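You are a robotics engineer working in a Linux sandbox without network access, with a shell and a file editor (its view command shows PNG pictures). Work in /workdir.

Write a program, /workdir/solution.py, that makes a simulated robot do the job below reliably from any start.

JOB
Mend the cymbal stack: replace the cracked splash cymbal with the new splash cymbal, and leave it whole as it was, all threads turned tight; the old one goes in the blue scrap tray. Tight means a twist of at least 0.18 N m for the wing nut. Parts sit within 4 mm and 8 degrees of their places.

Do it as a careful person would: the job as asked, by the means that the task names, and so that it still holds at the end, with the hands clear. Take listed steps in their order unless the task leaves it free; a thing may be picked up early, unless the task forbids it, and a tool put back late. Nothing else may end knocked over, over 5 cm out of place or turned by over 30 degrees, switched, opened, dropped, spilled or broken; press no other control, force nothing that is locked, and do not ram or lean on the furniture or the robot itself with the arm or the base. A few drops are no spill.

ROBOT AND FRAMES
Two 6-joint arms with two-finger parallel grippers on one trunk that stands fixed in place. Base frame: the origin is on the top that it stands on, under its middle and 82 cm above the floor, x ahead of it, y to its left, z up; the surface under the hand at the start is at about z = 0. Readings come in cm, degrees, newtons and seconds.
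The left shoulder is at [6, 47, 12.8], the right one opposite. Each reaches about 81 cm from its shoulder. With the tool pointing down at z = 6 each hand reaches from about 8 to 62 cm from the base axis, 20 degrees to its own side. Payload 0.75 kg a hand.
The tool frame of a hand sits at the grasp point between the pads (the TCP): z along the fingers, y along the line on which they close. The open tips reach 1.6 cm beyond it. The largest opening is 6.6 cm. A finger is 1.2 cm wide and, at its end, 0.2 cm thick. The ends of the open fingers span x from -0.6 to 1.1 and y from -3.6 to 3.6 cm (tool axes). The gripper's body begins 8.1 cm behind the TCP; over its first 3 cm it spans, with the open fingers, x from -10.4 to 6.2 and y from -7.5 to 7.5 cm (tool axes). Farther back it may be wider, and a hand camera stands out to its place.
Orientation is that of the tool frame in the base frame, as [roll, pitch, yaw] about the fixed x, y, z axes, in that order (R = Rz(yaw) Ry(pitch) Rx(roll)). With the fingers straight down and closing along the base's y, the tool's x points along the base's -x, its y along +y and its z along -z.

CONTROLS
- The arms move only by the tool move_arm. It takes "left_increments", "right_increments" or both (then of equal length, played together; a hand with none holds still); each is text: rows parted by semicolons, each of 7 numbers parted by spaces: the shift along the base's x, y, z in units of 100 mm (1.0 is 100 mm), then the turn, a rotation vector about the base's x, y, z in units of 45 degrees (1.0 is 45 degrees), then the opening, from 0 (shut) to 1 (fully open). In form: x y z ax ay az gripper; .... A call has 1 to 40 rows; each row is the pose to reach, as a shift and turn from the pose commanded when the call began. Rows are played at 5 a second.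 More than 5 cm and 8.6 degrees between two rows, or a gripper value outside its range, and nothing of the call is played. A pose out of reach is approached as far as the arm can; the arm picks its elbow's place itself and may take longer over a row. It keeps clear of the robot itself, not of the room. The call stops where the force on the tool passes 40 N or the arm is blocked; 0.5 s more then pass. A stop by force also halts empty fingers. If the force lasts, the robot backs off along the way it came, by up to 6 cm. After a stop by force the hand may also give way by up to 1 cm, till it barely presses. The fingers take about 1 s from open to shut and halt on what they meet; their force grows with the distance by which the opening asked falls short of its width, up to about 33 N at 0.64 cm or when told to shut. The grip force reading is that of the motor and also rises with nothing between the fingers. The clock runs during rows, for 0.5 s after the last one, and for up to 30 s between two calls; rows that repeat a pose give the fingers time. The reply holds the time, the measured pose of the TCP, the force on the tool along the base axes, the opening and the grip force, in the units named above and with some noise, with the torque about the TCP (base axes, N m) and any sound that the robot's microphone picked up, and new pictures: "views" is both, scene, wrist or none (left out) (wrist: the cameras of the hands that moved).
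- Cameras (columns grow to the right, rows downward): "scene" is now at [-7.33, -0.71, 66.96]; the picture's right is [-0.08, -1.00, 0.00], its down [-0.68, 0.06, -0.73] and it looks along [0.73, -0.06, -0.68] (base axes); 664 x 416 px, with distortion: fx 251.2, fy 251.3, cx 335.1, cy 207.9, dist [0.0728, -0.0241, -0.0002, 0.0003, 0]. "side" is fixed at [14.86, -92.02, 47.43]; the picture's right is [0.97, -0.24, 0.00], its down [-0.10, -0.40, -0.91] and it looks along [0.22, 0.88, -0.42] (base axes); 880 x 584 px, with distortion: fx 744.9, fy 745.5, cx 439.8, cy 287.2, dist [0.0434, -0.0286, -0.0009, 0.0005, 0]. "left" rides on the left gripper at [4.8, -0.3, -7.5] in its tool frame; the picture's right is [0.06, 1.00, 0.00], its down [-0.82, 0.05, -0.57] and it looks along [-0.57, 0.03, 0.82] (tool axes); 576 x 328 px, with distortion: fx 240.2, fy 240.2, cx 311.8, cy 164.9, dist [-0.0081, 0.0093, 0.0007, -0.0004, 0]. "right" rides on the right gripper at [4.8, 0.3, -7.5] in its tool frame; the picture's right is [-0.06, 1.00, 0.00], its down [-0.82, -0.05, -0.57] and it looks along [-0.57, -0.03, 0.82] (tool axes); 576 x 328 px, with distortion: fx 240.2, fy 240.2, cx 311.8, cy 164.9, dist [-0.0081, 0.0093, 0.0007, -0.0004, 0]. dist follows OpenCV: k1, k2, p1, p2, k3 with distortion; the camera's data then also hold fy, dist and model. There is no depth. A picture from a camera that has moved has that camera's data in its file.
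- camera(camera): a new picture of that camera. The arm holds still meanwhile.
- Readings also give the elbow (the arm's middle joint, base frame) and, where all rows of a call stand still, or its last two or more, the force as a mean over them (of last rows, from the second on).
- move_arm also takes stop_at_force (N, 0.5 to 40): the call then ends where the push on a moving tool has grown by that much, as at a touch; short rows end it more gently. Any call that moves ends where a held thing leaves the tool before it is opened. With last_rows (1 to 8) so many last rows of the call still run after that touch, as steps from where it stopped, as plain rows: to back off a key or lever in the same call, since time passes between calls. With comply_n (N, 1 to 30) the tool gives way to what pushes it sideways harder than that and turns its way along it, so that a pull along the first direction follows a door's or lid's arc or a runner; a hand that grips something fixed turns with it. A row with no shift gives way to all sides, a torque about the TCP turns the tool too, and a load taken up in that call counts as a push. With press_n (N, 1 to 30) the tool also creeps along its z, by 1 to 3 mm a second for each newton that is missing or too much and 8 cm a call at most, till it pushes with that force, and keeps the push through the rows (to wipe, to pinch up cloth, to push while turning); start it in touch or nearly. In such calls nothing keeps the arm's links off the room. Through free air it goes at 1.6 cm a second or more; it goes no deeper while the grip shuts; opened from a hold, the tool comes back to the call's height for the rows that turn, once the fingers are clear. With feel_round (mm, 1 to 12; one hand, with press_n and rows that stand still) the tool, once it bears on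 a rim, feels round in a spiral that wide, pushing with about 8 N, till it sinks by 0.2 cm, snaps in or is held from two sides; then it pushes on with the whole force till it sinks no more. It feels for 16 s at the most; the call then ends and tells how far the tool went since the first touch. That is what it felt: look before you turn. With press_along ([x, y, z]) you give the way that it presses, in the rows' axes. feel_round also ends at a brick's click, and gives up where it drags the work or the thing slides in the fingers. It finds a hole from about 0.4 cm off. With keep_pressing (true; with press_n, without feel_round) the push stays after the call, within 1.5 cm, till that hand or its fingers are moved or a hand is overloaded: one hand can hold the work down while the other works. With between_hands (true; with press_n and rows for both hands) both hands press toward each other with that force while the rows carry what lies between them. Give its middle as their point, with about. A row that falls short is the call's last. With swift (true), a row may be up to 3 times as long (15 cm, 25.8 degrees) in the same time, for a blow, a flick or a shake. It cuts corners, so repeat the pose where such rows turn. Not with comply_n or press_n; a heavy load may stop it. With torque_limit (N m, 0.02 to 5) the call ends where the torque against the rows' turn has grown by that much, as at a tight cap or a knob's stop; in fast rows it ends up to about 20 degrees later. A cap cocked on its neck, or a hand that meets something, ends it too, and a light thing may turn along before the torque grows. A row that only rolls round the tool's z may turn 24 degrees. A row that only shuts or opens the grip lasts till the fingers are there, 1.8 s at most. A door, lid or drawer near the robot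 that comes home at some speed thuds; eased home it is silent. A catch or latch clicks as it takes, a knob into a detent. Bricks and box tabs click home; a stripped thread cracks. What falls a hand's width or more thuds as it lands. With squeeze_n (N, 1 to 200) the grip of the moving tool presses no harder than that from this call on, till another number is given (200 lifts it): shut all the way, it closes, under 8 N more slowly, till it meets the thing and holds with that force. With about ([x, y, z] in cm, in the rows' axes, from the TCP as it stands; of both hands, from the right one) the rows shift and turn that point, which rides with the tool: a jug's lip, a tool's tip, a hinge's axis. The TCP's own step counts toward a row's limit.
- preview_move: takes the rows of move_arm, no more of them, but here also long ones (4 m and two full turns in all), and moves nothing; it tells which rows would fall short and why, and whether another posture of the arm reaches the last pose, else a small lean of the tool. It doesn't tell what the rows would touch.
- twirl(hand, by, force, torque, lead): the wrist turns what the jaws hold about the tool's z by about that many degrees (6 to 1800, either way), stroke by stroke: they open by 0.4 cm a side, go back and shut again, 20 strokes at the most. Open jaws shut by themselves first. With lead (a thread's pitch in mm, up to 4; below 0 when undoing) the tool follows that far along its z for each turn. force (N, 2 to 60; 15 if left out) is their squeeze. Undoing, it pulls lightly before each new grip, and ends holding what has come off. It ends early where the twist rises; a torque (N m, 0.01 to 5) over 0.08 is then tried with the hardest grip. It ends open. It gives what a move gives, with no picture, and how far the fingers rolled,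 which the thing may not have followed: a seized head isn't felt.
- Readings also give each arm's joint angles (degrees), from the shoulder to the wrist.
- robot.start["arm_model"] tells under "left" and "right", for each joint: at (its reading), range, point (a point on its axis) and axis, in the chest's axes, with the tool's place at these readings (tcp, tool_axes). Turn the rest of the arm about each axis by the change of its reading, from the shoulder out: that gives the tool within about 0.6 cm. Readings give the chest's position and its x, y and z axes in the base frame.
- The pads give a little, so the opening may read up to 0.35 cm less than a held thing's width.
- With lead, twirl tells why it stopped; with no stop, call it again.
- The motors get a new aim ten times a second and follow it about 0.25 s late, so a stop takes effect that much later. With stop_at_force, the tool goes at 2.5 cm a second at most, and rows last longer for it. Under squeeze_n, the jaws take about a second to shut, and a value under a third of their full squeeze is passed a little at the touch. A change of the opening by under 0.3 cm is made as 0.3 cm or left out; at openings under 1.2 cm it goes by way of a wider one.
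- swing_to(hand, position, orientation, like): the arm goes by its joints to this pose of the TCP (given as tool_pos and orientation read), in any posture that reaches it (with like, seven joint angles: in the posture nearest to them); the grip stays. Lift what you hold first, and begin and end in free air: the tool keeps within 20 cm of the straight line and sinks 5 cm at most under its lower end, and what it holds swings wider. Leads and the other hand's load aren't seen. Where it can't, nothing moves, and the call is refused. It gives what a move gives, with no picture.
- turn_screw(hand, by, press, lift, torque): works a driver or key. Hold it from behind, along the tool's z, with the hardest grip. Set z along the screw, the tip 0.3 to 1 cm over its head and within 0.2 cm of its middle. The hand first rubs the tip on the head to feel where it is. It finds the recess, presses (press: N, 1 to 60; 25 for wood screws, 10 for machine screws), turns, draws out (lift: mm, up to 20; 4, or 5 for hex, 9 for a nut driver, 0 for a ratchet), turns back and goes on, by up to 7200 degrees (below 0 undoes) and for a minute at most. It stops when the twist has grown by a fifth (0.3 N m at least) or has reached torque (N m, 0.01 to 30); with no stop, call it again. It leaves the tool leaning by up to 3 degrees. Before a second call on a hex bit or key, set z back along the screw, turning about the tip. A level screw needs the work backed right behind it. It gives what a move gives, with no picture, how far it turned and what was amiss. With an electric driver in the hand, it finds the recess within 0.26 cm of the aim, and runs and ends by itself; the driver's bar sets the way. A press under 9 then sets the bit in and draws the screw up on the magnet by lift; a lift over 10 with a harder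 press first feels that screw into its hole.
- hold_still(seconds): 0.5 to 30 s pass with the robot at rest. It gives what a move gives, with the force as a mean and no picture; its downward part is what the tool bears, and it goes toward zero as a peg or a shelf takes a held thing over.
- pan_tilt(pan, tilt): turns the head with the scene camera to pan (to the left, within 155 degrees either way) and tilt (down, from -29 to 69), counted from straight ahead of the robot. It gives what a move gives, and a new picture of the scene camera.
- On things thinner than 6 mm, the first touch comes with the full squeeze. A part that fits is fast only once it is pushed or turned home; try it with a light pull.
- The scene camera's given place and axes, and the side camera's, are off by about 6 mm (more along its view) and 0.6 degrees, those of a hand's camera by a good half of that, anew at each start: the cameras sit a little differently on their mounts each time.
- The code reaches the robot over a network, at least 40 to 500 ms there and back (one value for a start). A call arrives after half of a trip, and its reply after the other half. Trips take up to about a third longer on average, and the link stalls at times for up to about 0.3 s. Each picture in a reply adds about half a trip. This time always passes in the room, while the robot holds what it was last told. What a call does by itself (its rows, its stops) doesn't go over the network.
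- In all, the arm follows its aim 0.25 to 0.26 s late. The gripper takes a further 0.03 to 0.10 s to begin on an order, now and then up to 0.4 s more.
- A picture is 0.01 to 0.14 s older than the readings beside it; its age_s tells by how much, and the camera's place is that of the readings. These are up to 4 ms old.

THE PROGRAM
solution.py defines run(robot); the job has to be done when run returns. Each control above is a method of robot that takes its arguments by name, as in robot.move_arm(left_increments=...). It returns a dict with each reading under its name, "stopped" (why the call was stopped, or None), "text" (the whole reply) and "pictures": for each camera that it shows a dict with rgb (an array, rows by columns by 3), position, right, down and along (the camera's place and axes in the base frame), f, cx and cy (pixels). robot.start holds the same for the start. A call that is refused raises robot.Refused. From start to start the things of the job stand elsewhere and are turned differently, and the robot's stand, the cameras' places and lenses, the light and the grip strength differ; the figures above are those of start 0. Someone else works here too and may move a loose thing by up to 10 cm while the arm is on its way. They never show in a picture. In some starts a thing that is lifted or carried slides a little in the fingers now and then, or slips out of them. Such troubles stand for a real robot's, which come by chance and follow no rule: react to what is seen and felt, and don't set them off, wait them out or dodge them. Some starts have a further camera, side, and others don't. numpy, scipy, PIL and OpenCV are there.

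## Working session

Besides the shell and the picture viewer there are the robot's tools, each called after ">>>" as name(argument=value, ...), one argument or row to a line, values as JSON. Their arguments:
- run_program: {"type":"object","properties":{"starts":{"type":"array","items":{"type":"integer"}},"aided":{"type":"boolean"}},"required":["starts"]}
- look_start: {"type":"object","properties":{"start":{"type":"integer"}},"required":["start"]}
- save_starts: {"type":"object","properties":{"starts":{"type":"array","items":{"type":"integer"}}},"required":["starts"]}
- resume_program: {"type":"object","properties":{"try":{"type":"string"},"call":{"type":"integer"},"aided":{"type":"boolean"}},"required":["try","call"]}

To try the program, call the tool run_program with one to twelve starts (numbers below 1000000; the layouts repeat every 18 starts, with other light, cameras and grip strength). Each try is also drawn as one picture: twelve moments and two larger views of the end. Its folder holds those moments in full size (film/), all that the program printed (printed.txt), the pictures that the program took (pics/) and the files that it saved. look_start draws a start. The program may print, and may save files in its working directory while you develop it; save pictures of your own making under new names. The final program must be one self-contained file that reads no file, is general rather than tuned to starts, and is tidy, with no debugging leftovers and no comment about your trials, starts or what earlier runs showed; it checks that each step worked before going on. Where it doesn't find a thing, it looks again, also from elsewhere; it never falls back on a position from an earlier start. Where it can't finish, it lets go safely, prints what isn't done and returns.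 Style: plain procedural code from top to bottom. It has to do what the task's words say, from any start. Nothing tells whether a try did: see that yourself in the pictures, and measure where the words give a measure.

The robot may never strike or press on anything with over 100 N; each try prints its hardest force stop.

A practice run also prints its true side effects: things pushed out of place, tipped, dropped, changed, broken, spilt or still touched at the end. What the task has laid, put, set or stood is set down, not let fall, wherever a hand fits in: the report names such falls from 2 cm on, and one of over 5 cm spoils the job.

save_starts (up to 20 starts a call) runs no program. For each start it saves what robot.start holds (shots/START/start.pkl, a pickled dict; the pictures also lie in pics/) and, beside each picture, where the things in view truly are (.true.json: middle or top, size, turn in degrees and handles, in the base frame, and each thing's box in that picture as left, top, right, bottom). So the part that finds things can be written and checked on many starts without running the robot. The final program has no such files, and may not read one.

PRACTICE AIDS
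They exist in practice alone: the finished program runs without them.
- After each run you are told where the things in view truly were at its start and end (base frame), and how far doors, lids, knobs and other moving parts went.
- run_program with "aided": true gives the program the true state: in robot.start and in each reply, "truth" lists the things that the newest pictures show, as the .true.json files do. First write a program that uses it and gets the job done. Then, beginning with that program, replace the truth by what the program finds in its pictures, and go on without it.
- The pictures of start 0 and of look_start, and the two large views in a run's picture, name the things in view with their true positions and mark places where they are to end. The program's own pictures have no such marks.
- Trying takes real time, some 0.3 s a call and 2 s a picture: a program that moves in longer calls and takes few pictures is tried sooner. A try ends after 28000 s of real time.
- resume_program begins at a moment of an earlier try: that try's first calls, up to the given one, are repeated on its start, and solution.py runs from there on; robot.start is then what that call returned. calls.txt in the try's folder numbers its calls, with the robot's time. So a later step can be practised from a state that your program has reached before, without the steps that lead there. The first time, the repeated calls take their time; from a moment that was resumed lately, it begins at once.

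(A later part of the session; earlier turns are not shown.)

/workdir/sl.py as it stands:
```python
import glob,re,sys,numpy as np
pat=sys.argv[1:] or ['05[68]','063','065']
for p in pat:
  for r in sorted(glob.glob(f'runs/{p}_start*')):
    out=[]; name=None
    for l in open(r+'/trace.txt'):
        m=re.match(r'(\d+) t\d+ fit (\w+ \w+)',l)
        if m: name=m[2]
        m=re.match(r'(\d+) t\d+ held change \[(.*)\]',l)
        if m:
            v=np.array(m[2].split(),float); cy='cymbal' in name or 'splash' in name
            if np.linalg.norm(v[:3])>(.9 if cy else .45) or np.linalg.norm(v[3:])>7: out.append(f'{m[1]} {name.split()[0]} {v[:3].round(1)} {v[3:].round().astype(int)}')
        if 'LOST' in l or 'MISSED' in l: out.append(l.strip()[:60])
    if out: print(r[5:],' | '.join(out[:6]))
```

>>> run_program(
  starts=[146,147,148,149,150,151,152,153,154,155,156,157],
  aided=true,
)

```text
start 146: the program ran to its end; ended at 1153 s after 506 calls; force stops 0; side effects: none; picture: runs/074_start146/film.png
truly, at the start (base frame, cm): new splash cymbal middle [29.3, 26.0, 5.4], turned -90.0 degrees; bell cymbal middle [28.3, 0.0, 10.0], turned -90.0 degrees; wing nut middle [28.3, 0.0, 12.4], turned -90.0 degrees; cracked splash cymbal middle [28.3, 0.0, 7.2], turned -90.0 degrees; scrap top [25.8, -25.0, 1.2], turned -90.0 degrees; cymbal stand middle [28.3, 0.0, 6.9], turned -90.0 degrees; cymbal leaflet middle [52.1, -0.6, 13.3], turned -90.0 degrees; cymbal board middle [25.8, -0.5, 3.8], turned -90.0 degrees; blue scrap tray middle [25.8, -25.0, 2.2], turned -90.0 degrees
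truly, at the end (base frame, cm): new splash cymbal middle [28.2, 0.2, 7.2], turned -66.0 degrees; bell cymbal middle [28.2, 0.0, 10.0], turned -79.0 degrees; wing nut middle [28.3, 0.1, 12.3], turned 116.0 degrees; cracked splash cymbal middle [27.4, -23.8, 2.4], turned -80.0 degrees; scrap top [25.8, -25.0, 1.2], turned -90.0 degrees; blue scrap tray middle [25.8, -25.0, 2.2], turned -90.0 degrees
Done: the new splash is on the stack, the wing nut is tight, the cracked splash is in the tray.

start 147: the program ran to its end; ended at 1046 s after 457 calls; force stops 0; side effects: none; picture: runs/074_start147/film.png
truly, at the start (base frame, cm): new splash cymbal middle [39.3, 21.0, 5.4], turned -90.0 degrees; bell cymbal middle [38.3, -5.0, 10.0], turned -90.0 degrees; wing nut middle [38.3, -5.0, 12.4], turned -90.0 degrees; cracked splash cymbal middle [38.3, -5.0, 7.2], turned -90.0 degrees; scrap top [35.8, -30.0, 1.2], turned -90.0 degrees; blue scrap tray middle [35.8, -30.0, 2.2], turned -90.0 degrees; cymbal stand middle [38.3, -5.0, 6.9], turned -90.0 degrees; cymbal board middle [35.8, -5.5, 3.8], turned -90.0 degrees; cymbal leaflet middle [62.1, -7.3, 13.3], turned -88.0 degrees
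truly, at the end (base frame, cm): new splash cymbal middle [38.2, -5.0, 7.2], turned -89.0 degrees; thick felt middle [38.2, -5.0, 9.5], turned -136.0 degrees; bell cymbal middle [38.2, -5.1, 10.0], turned -94.0 degrees; wing nut middle [38.2, -5.1, 12.3], turned 54.0 degrees; cracked splash cymbal middle [37.3, -28.9, 2.4], turned -79.0 degrees; scrap top [35.8, -30.0, 1.2], turned -90.0 degrees; blue scrap tray middle [35.8, -30.0, 2.2], turned -90.0 degrees; cymbal stand middle [38.2, -5.1, 6.9], turned -90.0 degrees
Done: the new splash is on the stack, the wing nut is tight, the cracked splash is in the tray.

start 148: the program ran to its end; ended at 1112 s after 515 calls; force stops 0; side effects: none; picture: runs/074_start148/film.png
truly, at the start (base frame, cm): new splash cymbal middle [29.3, 26.0, 5.4], turned -90.0 degrees; bell cymbal middle [28.3, 0.0, 10.0], turned -90.0 degrees; wing nut middle [28.3, 0.0, 12.4], turned -90.0 degrees; cracked splash cymbal middle [28.3, 0.0, 7.2], turned -90.0 degrees; scrap top [25.8, -25.0, 1.2], turned -90.0 degrees; blue scrap tray middle [25.8, -25.0, 2.2], turned -90.0 degrees; cymbal stand middle [28.3, 0.0, 6.9], turned -90.0 degrees; cymbal leaflet middle [52.8, 3.2, 13.3], turned -92.0 degrees; cymbal board middle [25.8, -0.5, 3.8], turned -90.0 degrees
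truly, at the end (base frame, cm): new splash cymbal middle [28.2, 0.0, 7.2], turned -45.0 degrees; thick felt middle [28.3, -0.1, 9.5], turned 142.0 degrees; bell cymbal middle [28.2, -0.2, 10.0], turned -74.0 degrees; wing nut middle [28.3, -0.1, 12.3], turned 87.0 degrees; cracked splash cymbal middle [27.1, -24.7, 2.4], turned -62.0 degrees; scrap top [25.8, -25.0, 1.2], turned -90.0 degrees; blue scrap tray middle [25.8, -25.0, 2.2], turned -90.0 degrees
Setback: the wing nut did not stay where it was set.
Done: the new splash is on the stack, the wing nut is tight, the cracked splash is in the tray.

start 149: the program ran to its end; ended at 950 s after 472 calls; force stops 0; side effects: none; picture: runs/074_start149/film.png
truly, at the start (base frame, cm): new splash cymbal middle [29.3, 26.0, 5.4], turned -90.0 degrees; bell cymbal middle [28.3, 0.0, 10.0], turned -90.0 degrees; wing nut middle [28.3, 0.0, 12.4], turned -90.0 degrees; cracked splash cymbal middle [28.3, 0.0, 7.2], turned -90.0 degrees; scrap top [25.8, -25.0, 1.2], turned -90.0 degrees; cymbal stand middle [28.3, 0.0, 6.9], turned -90.0 degrees; cymbal leaflet middle [51.4, 3.1, 13.3], turned -89.0 degrees; cymbal board middle [25.8, -0.5, 3.8], turned -90.0 degrees; blue scrap tray middle [25.8, -25.0, 2.2], turned -90.0 degrees
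truly, at the end (base frame, cm): new splash cymbal middle [28.2, 0.1, 7.2], turned -66.0 degrees; thick felt middle [28.3, -0.1, 9.5], turned -162.0 degrees; bell cymbal middle [28.2, -0.2, 10.0], turned -72.0 degrees; wing nut middle [28.3, 0.0, 12.3], turned 117.0 degrees; cracked splash cymbal middle [27.4, -23.9, 2.4], turned -79.0 degrees; scrap top [25.8, -25.0, 1.2], turned -90.0 degrees; blue scrap tray middle [25.8, -25.0, 2.2], turned -90.0 degrees
Done: the new splash is on the stack, the wing nut is tight, the cracked splash is in the tray.

start 150: the program ran to its end; ended at 1076 s after 474 calls; force stops 0; side effects: none; picture: runs/074_start150/film.png
truly, at the start (base frame, cm): new splash cymbal middle [29.3, 26.0, 5.4], turned -90.0 degrees; bell cymbal middle [28.3, 0.0, 10.0], turned -90.0 degrees; wing nut middle [28.3, 0.0, 12.4], turned -90.0 degrees; cracked splash cymbal middle [28.3, 0.0, 7.2], turned -90.0 degrees; scrap top [25.8, -25.0, 1.2], turned -90.0 degrees; cymbal stand middle [28.3, 0.0, 6.9], turned -90.0 degrees; cymbal board middle [25.8, -0.5, 3.8], turned -90.0 degrees; cymbal leaflet middle [51.3, -0.6, 13.3], turned -89.0 degrees; blue scrap tray middle [25.8, -25.0, 2.2], turned -90.0 degrees
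truly, at the end (base frame, cm): new splash cymbal middle [28.3, 0.1, 7.2], turned -75.0 degrees; thick felt middle [28.4, -0.1, 9.5], turned -159.0 degrees; bell cymbal middle [28.2, -0.2, 10.0], turned -74.0 degrees; wing nut middle [28.3, 0.0, 12.3], turned 65.0 degrees; cracked splash cymbal middle [27.4, -25.9, 2.4], turned -55.0 degrees; scrap top [25.8, -25.0, 1.2], turned -90.0 degrees; blue scrap tray middle [25.8, -25.0, 2.2], turned -90.0 degrees
Done: the new splash is on the stack, the wing nut is tight, the cracked splash is in the tray.

start 151: the program ran to its end; ended at 1057 s after 471 calls; force stops 0; side effects: none; picture: runs/074_start151/film.png
truly, at the start (base frame, cm): new splash cymbal middle [29.3, 26.0, 5.4], turned -90.0 degrees; bell cymbal middle [28.3, 0.0, 10.0], turned -90.0 degrees; wing nut middle [28.3, 0.0, 12.4], turned -90.0 degrees; cracked splash cymbal middle [28.3, 0.0, 7.2], turned -90.0 degrees; scrap top [25.8, -25.0, 1.2], turned -90.0 degrees; cymbal leaflet middle [52.1, -7.0, 13.3], turned -90.0 degrees; cymbal stand middle [28.3, 0.0, 6.9], turned -90.0 degrees; blue scrap tray middle [25.8, -25.0, 2.2], turned -90.0 degrees; cymbal board middle [25.8, -0.5, 3.8], turned -90.0 degrees
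truly, at the end (base frame, cm): new splash cymbal middle [28.2, 0.1, 7.2], turned -77.0 degrees; thick felt middle [28.3, -0.1, 9.5], turned -160.0 degrees; bell cymbal middle [28.2, -0.1, 10.0], turned -82.0 degrees; wing nut middle [28.3, -0.1, 12.3], turned 84.0 degrees; cracked splash cymbal middle [27.2, -24.1, 2.4], turned -70.0 degrees; scrap top [25.8, -25.0, 1.2], turned -90.0 degrees; blue scrap tray middle [25.8, -25.0, 2.2], turned -90.0 degrees
Done: the new splash is on the stack, the wing nut is tight, the cracked splash is in the tray.

start 152: the program ran to its end; ended at 1066 s after 491 calls; force stops 0; side effects: none; picture: runs/074_start152/film.png
truly, at the start (base frame, cm): new splash cymbal middle [29.3, 26.0, 5.4], turned -90.0 degrees; bell cymbal middle [28.3, 0.0, 10.0], turned -90.0 degrees; wing nut middle [28.3, 0.0, 12.4], turned -90.0 degrees; cracked splash cymbal middle [28.3, 0.0, 7.2], turned -90.0 degrees; scrap top [25.8, -25.0, 1.2], turned -90.0 degrees; cymbal leaflet middle [52.1, -8.5, 13.3], turned -87.0 degrees; cymbal stand middle [28.3, 0.0, 6.9], turned -90.0 degrees; blue scrap tray middle [25.8, -25.0, 2.2], turned -90.0 degrees; cymbal board middle [25.8, -0.5, 3.8], turned -90.0 degrees
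truly, at the end (base frame, cm): new splash cymbal middle [28.3, 0.1, 7.2], turned -77.0 degrees; thick felt middle [28.3, 0.0, 9.5], turned -158.0 degrees; bell cymbal middle [28.2, -0.1, 10.0], turned -78.0 degrees; wing nut middle [28.3, 0.0, 12.3], turned 66.0 degrees; cracked splash cymbal middle [27.2, -24.5, 2.4], turned -73.0 degrees; scrap top [25.9, -25.0, 1.2], turned -90.0 degrees; blue scrap tray middle [25.9, -25.0, 2.2], turned -90.0 degrees; cymbal leaflet middle [52.1, -8.5, 13.3], turned -87.0 degrees
Setback: the wing nut is not where it was.
Setback: the wing nut slipped out of the fingers.
Done: the new splash is on the stack, the wing nut is tight, the cracked splash is in the tray.

start 153: the program ran to its end; ended at 1135 s after 572 calls; force stops 0; side effects: none; picture: runs/074_start153/film.png
truly, at the start (base frame, cm): new splash cymbal middle [29.3, 26.0, 5.4], turned -90.0 degrees; bell cymbal middle [28.3, 0.0, 10.0], turned -90.0 degrees; wing nut middle [28.3, 0.0, 12.4], turned -90.0 degrees; cracked splash cymbal middle [28.3, 0.0, 7.2], turned -90.0 degrees; scrap top [25.8, -25.0, 1.2], turned -90.0 degrees; cymbal leaflet middle [53.1, -11.0, 13.3], turned -91.0 degrees; cymbal stand middle [28.3, 0.0, 6.9], turned -90.0 degrees; cymbal board middle [25.8, -0.5, 3.8], turned -90.0 degrees; blue scrap tray middle [25.8, -25.0, 2.2], turned -90.0 degrees
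truly, at the end (base frame, cm): new splash cymbal middle [28.2, 0.1, 7.2], turned -67.0 degrees; thick felt middle [28.3, 0.0, 9.5], turned 143.0 degrees; bell cymbal middle [28.2, -0.1, 10.0], turned -74.0 degrees; wing nut middle [28.3, 0.0, 12.3], turned 93.0 degrees; cracked splash cymbal middle [27.3, -26.2, 2.4], turned -51.0 degrees; scrap top [25.8, -25.0, 1.2], turned -90.0 degrees; blue scrap tray middle [25.8, -25.0, 2.2], turned -90.0 degrees; cymbal leaflet middle [53.1, -11.0, 13.3], turned -91.0 degrees
Setback: the wing nut did not stay where it was set.
Done: the new splash is on the stack, the wing nut is tight, the cracked splash is in the tray.

start 154: the program ran to its end; ended at 918 s after 458 calls; force stops 0; side effects: none; picture: runs/074_start154/film.png
truly, at the start (base frame, cm): new splash cymbal middle [34.3, 21.0, 5.4], turned -90.0 degrees; bell cymbal middle [33.3, -5.0, 10.0], turned -90.0 degrees; wing nut middle [33.3, -5.0, 12.4], turned -90.0 degrees; cracked splash cymbal middle [33.3, -5.0, 7.2], turned -90.0 degrees; scrap top [30.8, -30.0, 1.2], turned -90.0 degrees; cymbal stand middle [33.3, -5.0, 6.9], turned -90.0 degrees; cymbal board middle [30.8, -5.5, 3.8], turned -90.0 degrees; blue scrap tray middle [30.8, -30.0, 2.2], turned -90.0 degrees; cymbal leaflet middle [56.6, -2.9, 13.3], turned -91.0 degrees
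truly, at the end (base frame, cm): new splash cymbal middle [33.3, -4.9, 7.2], turned -81.0 degrees; thick felt middle [33.2, -5.1, 9.5], turned -165.0 degrees; bell cymbal middle [33.2, -5.2, 10.0], turned -83.0 degrees; wing nut middle [33.3, -5.0, 12.3], turned 62.0 degrees; cracked splash cymbal middle [29.3, -29.4, 2.4], turned -105.0 degrees; scrap top [30.8, -30.0, 1.2], turned -90.0 degrees; blue scrap tray middle [30.8, -30.0, 2.2], turned -90.0 degrees; cymbal stand middle [33.3, -5.0, 6.9], turned -90.0 degrees; cymbal board middle [30.8, -5.5, 3.8], turned -90.0 degrees
Done: the new splash is on the stack, the wing nut is tight, the cracked splash is in the tray.

start 155: the program ran to its end; ended at 1029 s after 475 calls; force stops 0; side effects: none; picture: runs/074_start155/film.png
truly, at the start (base frame, cm): new splash cymbal middle [29.3, 26.0, 5.4], turned -90.0 degrees; bell cymbal middle [28.3, 0.0, 10.0], turned -90.0 degrees; wing nut middle [28.3, 0.0, 12.4], turned -90.0 degrees; cracked splash cymbal middle [28.3, 0.0, 7.2], turned -90.0 degrees; scrap top [25.8, -25.0, 1.2], turned -90.0 degrees; cymbal stand middle [28.3, 0.0, 6.9], turned -90.0 degrees; blue scrap tray middle [25.8, -25.0, 2.2], turned -90.0 degrees; cymbal board middle [25.8, -0.5, 3.8], turned -90.0 degrees; cymbal leaflet middle [52.2, -3.4, 13.3], turned -87.0 degrees
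truly, at the end (base frame, cm): new splash cymbal middle [28.2, 0.1, 7.2], turned -76.0 degrees; bell cymbal middle [28.3, -0.2, 10.0], turned -75.0 degrees; wing nut middle [28.3, 0.0, 12.3], turned -107.0 degrees; cracked splash cymbal middle [27.2, -24.7, 2.4], turned -70.0 degrees; scrap top [25.9, -25.0, 1.2], turned -90.0 degrees; blue scrap tray middle [25.9, -25.0, 2.2], turned -90.0 degrees
Setback: the wing nut is not where it was.
Done: the new splash is on the stack, the wing nut is tight, the cracked splash is in the tray.

start 156: the program ran to its end; ended at 1020 s after 477 calls; force stops 0; side effects: none; picture: runs/074_start156/film.png
truly, at the start (base frame, cm): new splash cymbal middle [29.3, 26.0, 5.4], turned -90.0 degrees; bell cymbal middle [28.3, 0.0, 10.0], turned -90.0 degrees; wing nut middle [28.3, 0.0, 12.4], turned -90.0 degrees; cracked splash cymbal middle [28.3, 0.0, 7.2], turned -90.0 degrees; scrap top [25.8, -25.0, 1.2], turned -90.0 degrees; cymbal stand middle [28.3, 0.0, 6.9], turned -90.0 degrees; cymbal leaflet middle [51.9, 0.5, 13.3], turned -91.0 degrees; blue scrap tray middle [25.8, -25.0, 2.2], turned -90.0 degrees; cymbal board middle [25.8, -0.5, 3.8], turned -90.0 degrees
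truly, at the end (base frame, cm): new splash cymbal middle [28.2, 0.0, 7.2], turned -92.0 degrees; thick felt middle [28.3, 0.0, 9.5], turned -159.0 degrees; bell cymbal middle [28.2, -0.1, 10.0], turned -85.0 degrees; wing nut middle [28.3, 0.0, 12.3], turned 67.0 degrees; cracked splash cymbal middle [27.4, -23.8, 2.4], turned -80.0 degrees; scrap top [25.8, -25.0, 1.2], turned -90.0 degrees; blue scrap tray middle [25.8, -25.0, 2.2], turned -90.0 degrees
Done: the new splash is on the stack, the wing nut is tight, the cracked splash is in the tray.

start 157: the program ran to its end; ended at 1143 s after 468 calls; force stops 0; side effects: none; picture: runs/074_start157/film.png
truly, at the start (base frame, cm): new splash cymbal middle [29.3, 26.0, 5.4], turned -90.0 degrees; bell cymbal middle [28.3, 0.0, 10.0], turned -90.0 degrees; wing nut middle [28.3, 0.0, 12.4], turned -90.0 degrees; cracked splash cymbal middle [28.3, 0.0, 7.2], turned -90.0 degrees; scrap top [25.8, -25.0, 1.2], turned -90.0 degrees; blue scrap tray middle [25.8, -25.0, 2.2], turned -90.0 degrees; cymbal stand middle [28.3, 0.0, 6.9], turned -90.0 degrees; cymbal leaflet middle [52.6, -4.7, 13.3], turned -92.0 degrees; cymbal board middle [25.8, -0.5, 3.8], turned -90.0 degrees
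truly, at the end (base frame, cm): new splash cymbal middle [28.3, 0.2, 7.2], turned -75.0 degrees; bell cymbal middle [28.2, -0.1, 10.0], turned -76.0 degrees; wing nut middle [28.3, 0.0, 12.3], turned 120.0 degrees; cracked splash cymbal middle [27.1, -24.7, 2.4], turned -63.0 degrees; scrap top [25.8, -25.0, 1.2], turned -90.0 degrees; blue scrap tray middle [25.8, -25.0, 2.2], turned -90.0 degrees
Done: the new splash is on the stack, the wing nut is tight, the cracked splash is in the tray.
```

```bash
cd /workdir; cp -r src old/src_1405; python sl.py 074 | cut -c1-220; for s in 148 152 153 155; do echo == $s; grep -n "MISSED" runs/074_start$s/trace.txt | cut -c1-150; done; n=$(grep -n MISSED runs/074_start148/trace.txt | head -1 | cut -d: -f1); sed -n "$((n-14)),$((n+16))p" runs/074_start148/trace.txt | cut -c1-200
```

```text
074_start148 303 t734 MISSED the wing nut did not stay where it was set
074_start151 172 red [-0.3  0.   0.6] [ 0 -2 -1]
074_start152 220 new [0.3 0.  0.9] [ 0  0 -1] | 286 t679 MISSED the wing nut is not where it was | 298 t716 LOST wing nut 0.00 [16.19 -9.54  5.76] | 298 t716 MISSED the wing nut slipped out of the fingers
074_start153 317 t726 MISSED the wing nut did not stay where it was set
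074_start155 283 t667 MISSED the wing nut is not where it was
074_start156 222 new [1.4 0.1 1. ] [-1  5  1]
== 148
218:303 t734 MISSED the wing nut did not stay where it was set
== 152
202:286 t679 MISSED the wing nut is not where it was
219:298 t716 MISSED the wing nut slipped out of the fingers
== 153
224:317 t726 MISSED the wing nut did not stay where it was set
== 155
201:283 t667 MISSED the wing nut is not where it was
292 t715 NOTE held wing nut true [-13.4  -8.6   7.7] tilt 0 yaw -25.00 err [ 0.03  0.03 -0.04]
292 t715 held change [-0.06 -0.03 -0.08  0.44 -0.14  0.51]
292 t715 STEP ['new splash', 'red felt', 'bell cymbal'] lost [] held [None, 'wing nut']
292 t715 plan right {'room': np.float64(8.66585874905528)}
295 t721 fit wing nut [-0.   -0.12 14.3 ] [ 0.01  0.44 65.28] share=0.91 n=155 miss=0.27
295 t721 NOTE held wing nut true [ 0.  -0.1 15.7] tilt 0 yaw -24.00 err [ 0.   -0.02 -0.03]
295 t721 held change [ 0.01  0.   -0.   -0.24  0.17 -0.23]
299 t728 fit wing nut [-0.04 -0.03 12.22] [ 0.1  -0.15 64.99] share=0.89 n=152 miss=0.28
299 t728 NOTE held wing nut true [ 0.   0.  13.6] tilt 1 yaw -24.00 err [-0.05 -0.04 -0.01]
299 t728 held change [ 0.   -0.   -0.    0.1   0.02  0.08]
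299 t728 entry [-0.04 -0.03 12.22] [1.8 3.5 3.5]
300 t730 lowest [-0.04  0.05 11.91] [1.2 3.5 3. ]
303 t734 fit wing nut [ 0.08  0.08 11.62] [-0.03 -0.54 65.37] share=0.49 n=95 miss=0.61
303 t734 NOTE again wing nut true [ 0.   0.  13.1] tilt 0 yaw -24.00 err [ 0.06  0.07 -0.11]
303 t734 MISSED the wing nut did not stay where it was set
303 t734 STAND [0. 0.] [0. 0.]
304 t734 stand [0.   0.05] share=0.99 n=143
304 t734 STEP ['new splash', 'red felt', 'bell cymbal'] lost ['wing nut'] held [None, None]
306 t738 fit wing nut [-0.01 -0.07 11.7 ] [-0.06  0.86 66.75] share=0.80 n=157 miss=0.44
306 t738 NOTE again wing nut true [ 0.   0.  13.1] tilt 0 yaw -24.00 err [ 0.01 -0.06 -0.03]
306 t738 STEP ['new splash', 'red felt', 'bell cymbal', 'wing nut'] lost [] held [None, None]
308 t744 fit wing nut [-0.01  0.04 11.71] [ 0.1   0.27 66.19] share=0.72 n=155 miss=0.42
308 t744 NOTE again wing nut true [ 0.   0.  13.1] tilt 0 yaw -24.00 err [ 0.    0.04 -0.03]
313 t757 turn 170.71 150.20 11.649 [ 0.21 -0.06  2.63] 3.10 T 0.06 F 1.50 None
317 t767 turn 200.51 179.90 11.587 [ 0.28 -0.03  2.79] 3.11 T 0.05 F 1.70 None
321 t777 turn 200.61 179.90 11.525 [ 0.29 -0.04  2.73] 3.11 T 0.05 F 2.20 None
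325 t788 turn 200.71 179.90 11.462 [ 0.28 -0.03  2.84] 3.11 T 0.09 F 0.80 None
329 t798 turn 200.81 180.20 11.399 [ 0.23 -0.06  2.86] 3.11 T 0.08 F 0.20 None
334 t809 turn 200.61 180.00 11.337 [ 0.41 -0.05  2.84] 3.11 T 0.01 F -2.40 None
340 t822 turn 200.61 180.20 11.274 [0.26 0.05 2.79] 3.11 T 0.06 F 1.60 None
345 t834 turn 200.41 179.70 11.212 [ 0.39 -0.06  3.06] 3.11 T 0.01 F -3.20 None
```

```bash
cd /workdir && sed -n 221,262p runs/074_start153/trace.txt | cut -c1-190 | grep -v "NOTE"; echo; sed -n 200,232p runs/074_start152/trace.txt | cut -c1-190
```

```text
314 t722 lowest [ 0.03 -0.05 11.72] [0.5 2.4 6.7]
317 t726 fit wing nut [ 0.06  0.07 11.56] [-0.34 -0.17 65.11] share=0.50 n=95 miss=0.62
317 t726 MISSED the wing nut did not stay where it was set
317 t726 STAND [0. 0.] [0. 0.]
318 t726 stand [-0.01  0.04] share=0.97 n=141
318 t726 STEP ['new splash', 'red felt', 'bell cymbal'] lost ['wing nut'] held [None, None]
320 t729 fit wing nut [-0.   -0.04 11.69] [-0.06  0.67 66.27] share=0.76 n=150 miss=0.48
320 t729 STEP ['new splash', 'red felt', 'bell cymbal', 'wing nut'] lost [] held [None, None]
322 t735 fit wing nut [ 0.01  0.   11.7 ] [   0.06   -0.07 -114.37] share=0.70 n=144 miss=0.46
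326 t746 turn 170.60 150.30 11.636 [ 0.26 -0.09  2.74] 3.12 T 0.02 F -2.20 None
331 t757 turn 200.30 180.10 11.574 [ 0.27 -0.09  2.79] 3.10 T -0.01 F -3.80 None
335 t767 turn 200.20 179.50 11.512 [ 0.37 -0.03  3.11] 3.12 T 0.08 F -1.20 None
340 t778 turn 200.70 180.60 11.449 [ 0.25 -0.12  2.61] 3.10 T 0.01 F -3.40 None
344 t788 turn 200.10 179.80 11.386 [ 0.28 -0.03  2.84] 3.12 T 0.06 F -3.60 None
350 t800 turn 200.30 179.80 11.324 [ 0.4  -0.02  2.89] 3.15 T 0.03 F 0.70 None
356 t813 turn 200.50 180.20 11.261 [0.4  0.11 3.07] 3.12 T 0.04 F 1.60 None
362 t826 turn 200.30 179.90 11.199 [ 0.19 -0.13  2.76] 3.12 T 0.06 F -1.60 None
367 t837 turn 200.40 180.30 11.136 [0.3  0.04 2.97] 3.10 T 0.02 F -3.00 None
373 t849 turn 200.10 180.00 11.074 [0.51 0.05 3.09] 3.10 T 0.03 F -3.30 None
377 t854 WHERE down 8.00 d 3 [28.3, 0.0, 12.5] bell [28.2, 0.0, 10.0] [9.1, 11.0] -73.00 0 stand [28.3, 0.0, 6.9] -90.00
380 t861 fit wing nut [-0.02  0.03 11.09] [  0.23   0.11 -81.69] share=0.78 n=162 miss=0.37
387 t876 turn 45 44.80 11.058 [ 0.04 -0.03  2.26] 5.10 T 0.05 F -0.70 None
389 t878 turn -2.00 -1.50 11.059 [ 0.03 -0.03  2.26] 5.10 T -0.06 F -0.10 None
390 t880 turn -2.00 -1.70 11.059 [ 0.03 -0.04  2.27] 5.10 T -0.01 F 0.30 None
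390 t880 FIRM 11.059 False 0.30
393 t882 WHERE stroke -35.00 d -2 [28.3, 0.0, 12.5] bell [28.2, 0.0, 10.0] [9.1, 11.0] -73.00 0 stand [28.3, 0.0, 6.9] -90.00
397 t890 turn 45 44.80 11.044 [-0.   -0.04  2.29] 5.10 T 0.02 F 2.70 None
399 t892 turn -2.00 -1.60 11.044 [-0.01 -0.05  2.29] 5.10 T -0.04 F -6.20 None
400 t893 turn -2.00 -1.80 11.045 [-0.01 -0.05  2.29] 5.10 T -0.02 F -7.30 None
400 t893 FIRM 11.045 False -7.30
403 t896 WHERE stroke -76.00 d -1 [28.3, 0.0, 12.5] bell [28.2, 0.0, 10.0] [9.1, 11.0] -73.00 0 stand [28.3, 0.0, 6.9] -90.00
407 t903 turn 45 44.70 11.030 [ 0.   -0.04  2.26] 5.10 T 0.05 F 4.10 None
409 t906 turn -2.00 -1.50 11.030 [ 0.01 -0.04  2.27] 5.10 T -0.06 F -1.10 None
410 t907 turn -2.00 -2.20 11.031 [ 0.01 -0.04  2.27] 5.10 T -0.06 F -2.70 None
410 t907 FIRM 11.031 False -2.70
413 t910 WHERE stroke -117.00 d -1 [28.3, 0.0, 12.5] bell [28.2, 0.0, 10.0] [9.1, 11.0] -73.00 0 stand [28.3, 0.0, 6.9] -90.00
417 t919 turn 45 44.60 11.015 [0.   0.03 2.28] 5.10 T 0.04 F -0.10 None
419 t922 turn -2.00 -1.80 11.016 [-0.    0.02  2.29] 5.10 T -0.07 F -11.00 None

286 t679 fit wing nut [-14.74  -7.05   0.81] [ 0.76 -1.23 49.03] share=0.12 n=22 miss=0.69
286 t679 NOTE again wing nut true [-8.1 -8.4  2.2] tilt 0 yaw -26.00 err [-6.76  1.54 -0.02]
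286 t679 MISSED the wing nut is not where it was
286 t679 STAND [0. 0.] [0. 0.]
287 t679 stand [-0.    0.07] share=0.98 n=129
287 t679 STEP ['new splash', 'red felt', 'bell cymbal'] lost ['wing nut'] held [None, None]
289 t682 fit wing nut [ 0.01 -0.74 10.71] [-13.5   -3.46 -32.72] share=0.46 n=58 miss=0.55
289 t682 NOTE again wing nut true [-8.1 -8.4  2.2] tilt 0 yaw -26.00 err [8.11 7.98 9.84]
289 t682 guesses [(0.46, [-8.1, -8.4, 0.8], 0), (0.41, [-8.1, -8.4, 0.8], 0), (0.36, [-8.1, -8.4, 0.8], 0), (0.33, [-8.1, -8.4, 0.8], 0)]
291 t690 guesses [(0.49, [-8.1, -8.4, 0.8], 0), (0.44, [-8.1, -8.4, 0.8], 0), (0.42, [-8.1, -8.4, 0.8], 0), (0.39, [-8.1, -8.4, 0.8], 0)]
291 t690 fit wing nut [-8.1  -8.39  0.66] [-0.71  0.3  62.61] share=0.74 n=145 miss=0.41
291 t690 NOTE again wing nut true [-8.1 -8.4  2.2] tilt 0 yaw -26.00 err [-0.12  0.15 -0.17]
291 t690 STEP ['new splash', 'red felt', 'bell cymbal'] lost [] held [None, None]
292 t700 plan right {'room': 1.1, 'opening': 0.2272727272727273}
294 t706 fit wing nut [-8.14 -8.43  0.75] [ 0.36  0.23 63.45] share=0.85 n=165 miss=0.33
294 t706 NOTE again wing nut true [-8.1 -8.4  2.2] tilt 0 yaw -26.00 err [-0.16  0.09 -0.08]
297 t712 shut wing nut 0.47 33.30
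298 t716 STOPPED move_arm stopped in row 18 (right hand): the held thing left the tool; the commanded pose is now the measured one
298 t716 LOST wing nut 0.00 [16.19 -9.54  5.76]
298 t716 MISSED the wing nut slipped out of the fingers
298 t716 STAND [0. 0.] [0. 0.]
299 t716 stand [-0.02  0.02] share=0.99 n=149
299 t716 STEP ['new splash', 'red felt', 'bell cymbal'] lost ['wing nut'] held [None, None]
302 t722 fit wing nut [-1.15  0.28 10.88] [ 22.68  -4.29 162.47] share=0.39 n=72 miss=0.60
302 t722 NOTE again wing nut true [-13.8  -7.9   2.2] tilt 0 yaw -27.00 err [13.01  8.08 10.  ]
302 t722 guesses [(0.53, [-13.7, -7.8, 0.8], 0), (0.42, [-13.7, -7.8, 0.8], 0), (0.39, [-13.7, -7.8, 0.8], 0), (0.35, [-13.7, -7.8, 0.8], 0)]
304 t732 guesses [(0.34, [-13.9, -7.8, 0.8], 0), (0.33, [-13.6, -7.8, 0.8], 0), (0.31, [-13.6, -7.8, 0.8], 0), (0.29, [-13.6, -7.8, 0.8], 0)]
304 t732 fit wing nut [-13.8   -7.93   0.74] [ 0.03  0.55 62.43] share=0.81 n=157 miss=0.39
304 t732 NOTE again wing nut true [-13.8  -7.9   2.2] tilt 0 yaw -27.00 err [-0.1   0.17 -0.09]
304 t732 STEP ['new splash', 'red felt', 'bell cymbal'] lost [] held [None, None]
304 t732 plan right {'room': 3.2, 'opening': 1.0}
306 t740 fit wing nut [-13.8   -7.93   0.75] [ 0.4   0.16 62.27] share=0.82 n=156 miss=0.34
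306 t740 NOTE again wing nut true [-13.8  -7.9   2.2] tilt 0 yaw -27.00 err [-0.1   0.16 -0.08]
```

```bash
cd /workdir && sed -n 120,190p src/h_nut.py; sed -n 263,400p runs/074_start153/trace.txt | grep "FIRM\|turn [0-9]" | cut -c1-150 | awk 'NR%1==0' | tail -32
```

```text
    glide(cell, arm, shifted(tool, UP * (ROD_TOP + 2.5 - NUT_SEAT - THREAD_LENGTH)), step=0.3)
    see_held(cell, arm)
    return True


def unscrew_nut(cell, arm):
    """Turns the nut up to the end of its thread and takes it off."""
    see_nut_on_rod(cell, arm)
    cell.tight, easy = False, cell.nut.pose[2, 3] > NUT_SEAT + 0.1
    for _ in range(30):
        if easy:
            easy = spin_nut(cell, arm, -1)
        else:
            easy = turn_pressing(cell, arm, -60) > 50 and cell.nut.pose[2, 3] > NUT_SEAT
            set_fingers(cell, arm, 1.0)
        if cell.nut.pose[2, 3] > NUT_SEAT + THREAD_LENGTH + 0.09 and draw_off_nut(cell, arm):
            return
    leave_nut(cell, arm)
    raise Missed("the wing nut does not come loose")


def twist_borne(cell, arm, direction):
    """Tries to turn the gripped nut by a few degrees. Returns the twist that this took."""
    turned, twist = 0.0, 0.0
    for _ in range(8):
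        turned += turn_nut(cell, arm, (1.0 if twist > 0.2 else 2.0) * direction, 2, rests=2)
        twist = direction * cell.reply[arm.name + "_ft_torque"][2]
        if twist > FIRM + 0.03 or turned > 2.5:
            break
    return twist


def nut_is_firm(cell, arm):
    """A tight nut resists both ways. It is drawn up for this test, as pressing on it eases its thread."""
    brace(cell, arm, 0.35)
    firm = twist_borne(cell, arm, -1) > FIRM and twist_borne(cell, arm, 1) > FIRM
    trace("FIRM", "%.3f" % cell.nut.pose[2, 3], firm, arm.force[2])  #dev
    brace(cell, arm, 0)
    set_fingers(cell, arm, 1.0)
    return firm


def ease_off_nut(cell, arm):
    """Two turns back let the stack spring up, so that the nut can bed down on it anew."""
    for _ in range(4):
        spin_nut(cell, arm, -1)
    leave_nut(cell, arm)


def tighten_nut(cell, arm):
    """Spins the nut down to the stack, then turns it on in short strokes until it is firm twice running."""
    stand_by(cell, other_arm(cell, arm))
    see_nut_on_rod(cell, arm)
    if cell.nut.pose[2, 3] > NUT_SEAT + 0.08:
        while cell.nut.pose[2, 3] > NUT_SEAT + 0.08 and spin_nut(cell, arm, 1):
            pass
        leave_nut(cell, arm)
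        where(cell, "down")  #dev
        see_nut_on_rod(cell, arm)
    firm = 0
    while firm < 2 and cell.nut.pose[2, 3] > NUT_SEAT - 0.4:
        stalled = turn_pressing(cell, arm, 15 if firm else 45) < 10
        firm = firm + 1 if nut_is_firm(cell, arm) else 0
        where(cell, "stroke")  #dev
        if stalled and not firm:
            ease_off_nut(cell, arm)
            raise Missed("the wing nut caught before it was tight")
    leave_nut(cell, arm)
    cell.tight = firm == 2
    if not cell.tight:
        raise Unfinished("the wing nut does not get tight")
429 t936 turn 45 44.70 11.001 [0.05 0.04 2.2 ] 5.10 T 0.06 F 3.20 None
432 t940 FIRM 11.002 False -8.60
439 t950 turn 45 44.50 10.987 [ 0.09 -0.02  2.21] 5.10 T 0.03 F 4.70 None
442 t954 FIRM 10.988 False -4.90
451 t967 turn 45 44.60 10.973 [ 0.12 -0.07  2.23] 5.10 T 0.04 F 0.90 None
454 t970 FIRM 10.974 False -8.00
461 t980 turn 45 44.90 10.958 [ 0.06 -0.14  2.12] 5.10 T 0.05 F 2.60 None
464 t984 FIRM 10.959 False -3.40
474 t1000 turn 45 44.70 10.944 [0.02 0.03 2.26] 5.10 T 0.03 F 0.10 None
477 t1004 FIRM 10.945 False -1.50
486 t1017 turn 45 44.60 10.930 [ 0.09 -0.01  2.25] 5.10 T 0.05 F 5.50 None
489 t1021 FIRM 10.931 False -7.90
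498 t1034 turn 45 44.70 10.915 [-0.   -0.06  2.3 ] 5.10 T 0.02 F 0.00 None
501 t1037 FIRM 10.917 False -1.80
508 t1047 turn 45 44.50 10.901 [ 0.05 -0.09  2.29] 5.10 T 0.06 F 5.70 None
511 t1051 FIRM 10.902 False -9.00
520 t1066 turn 45 44.70 10.887 [-0.03  0.1   2.23] 5.10 T 0.02 F 3.30 None
523 t1070 FIRM 10.888 False -7.80
532 t1082 turn 45 44.70 10.873 [0.06 0.04 2.27] 5.10 T 0.07 F 0.30 None
535 t1086 FIRM 10.874 False -9.50
542 t1096 turn 45 44.50 10.858 [ 0.12 -0.05  2.26] 5.10 T 0.03 F 4.70 None
547 t1102 turn 2.00 -0.20 10.859 [ 0.12 -0.06  2.29] 5.10 T -0.15 F -9.40 None
548 t1104 turn 2.00 0.10 10.859 [ 0.11 -0.07  2.29] 5.10 T 0.15 F -12.60 None
549 t1105 turn 2.00 1.00 10.858 [ 0.09 -0.08  2.3 ] 5.10 T 0.28 F -12.40 None
550 t1106 turn 1.00 0.30 10.858 [ 0.09 -0.07  2.3 ] 5.10 T 0.43 F -4.60 None
550 t1106 FIRM 10.858 True -4.60
557 t1114 turn 15 14.30 10.853 [ 0.09 -0.1   2.29] 5.10 T 0.06 F 5.20 None
561 t1119 turn 2.00 -0.10 10.853 [ 0.08 -0.08  2.27] 5.10 T -0.07 F -8.80 None
562 t1121 turn 2.00 0.10 10.853 [ 0.08 -0.09  2.28] 5.10 T 0.26 F -11.30 None
563 t1122 turn 1.00 0.20 10.853 [ 0.07 -0.09  2.29] 5.10 T 0.29 F -7.10 None
564 t1123 turn 1.00 0.20 10.853 [ 0.07 -0.09  2.29] 5.10 T 0.47 F -5.70 None
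564 t1123 FIRM 10.853 True -5.70
```

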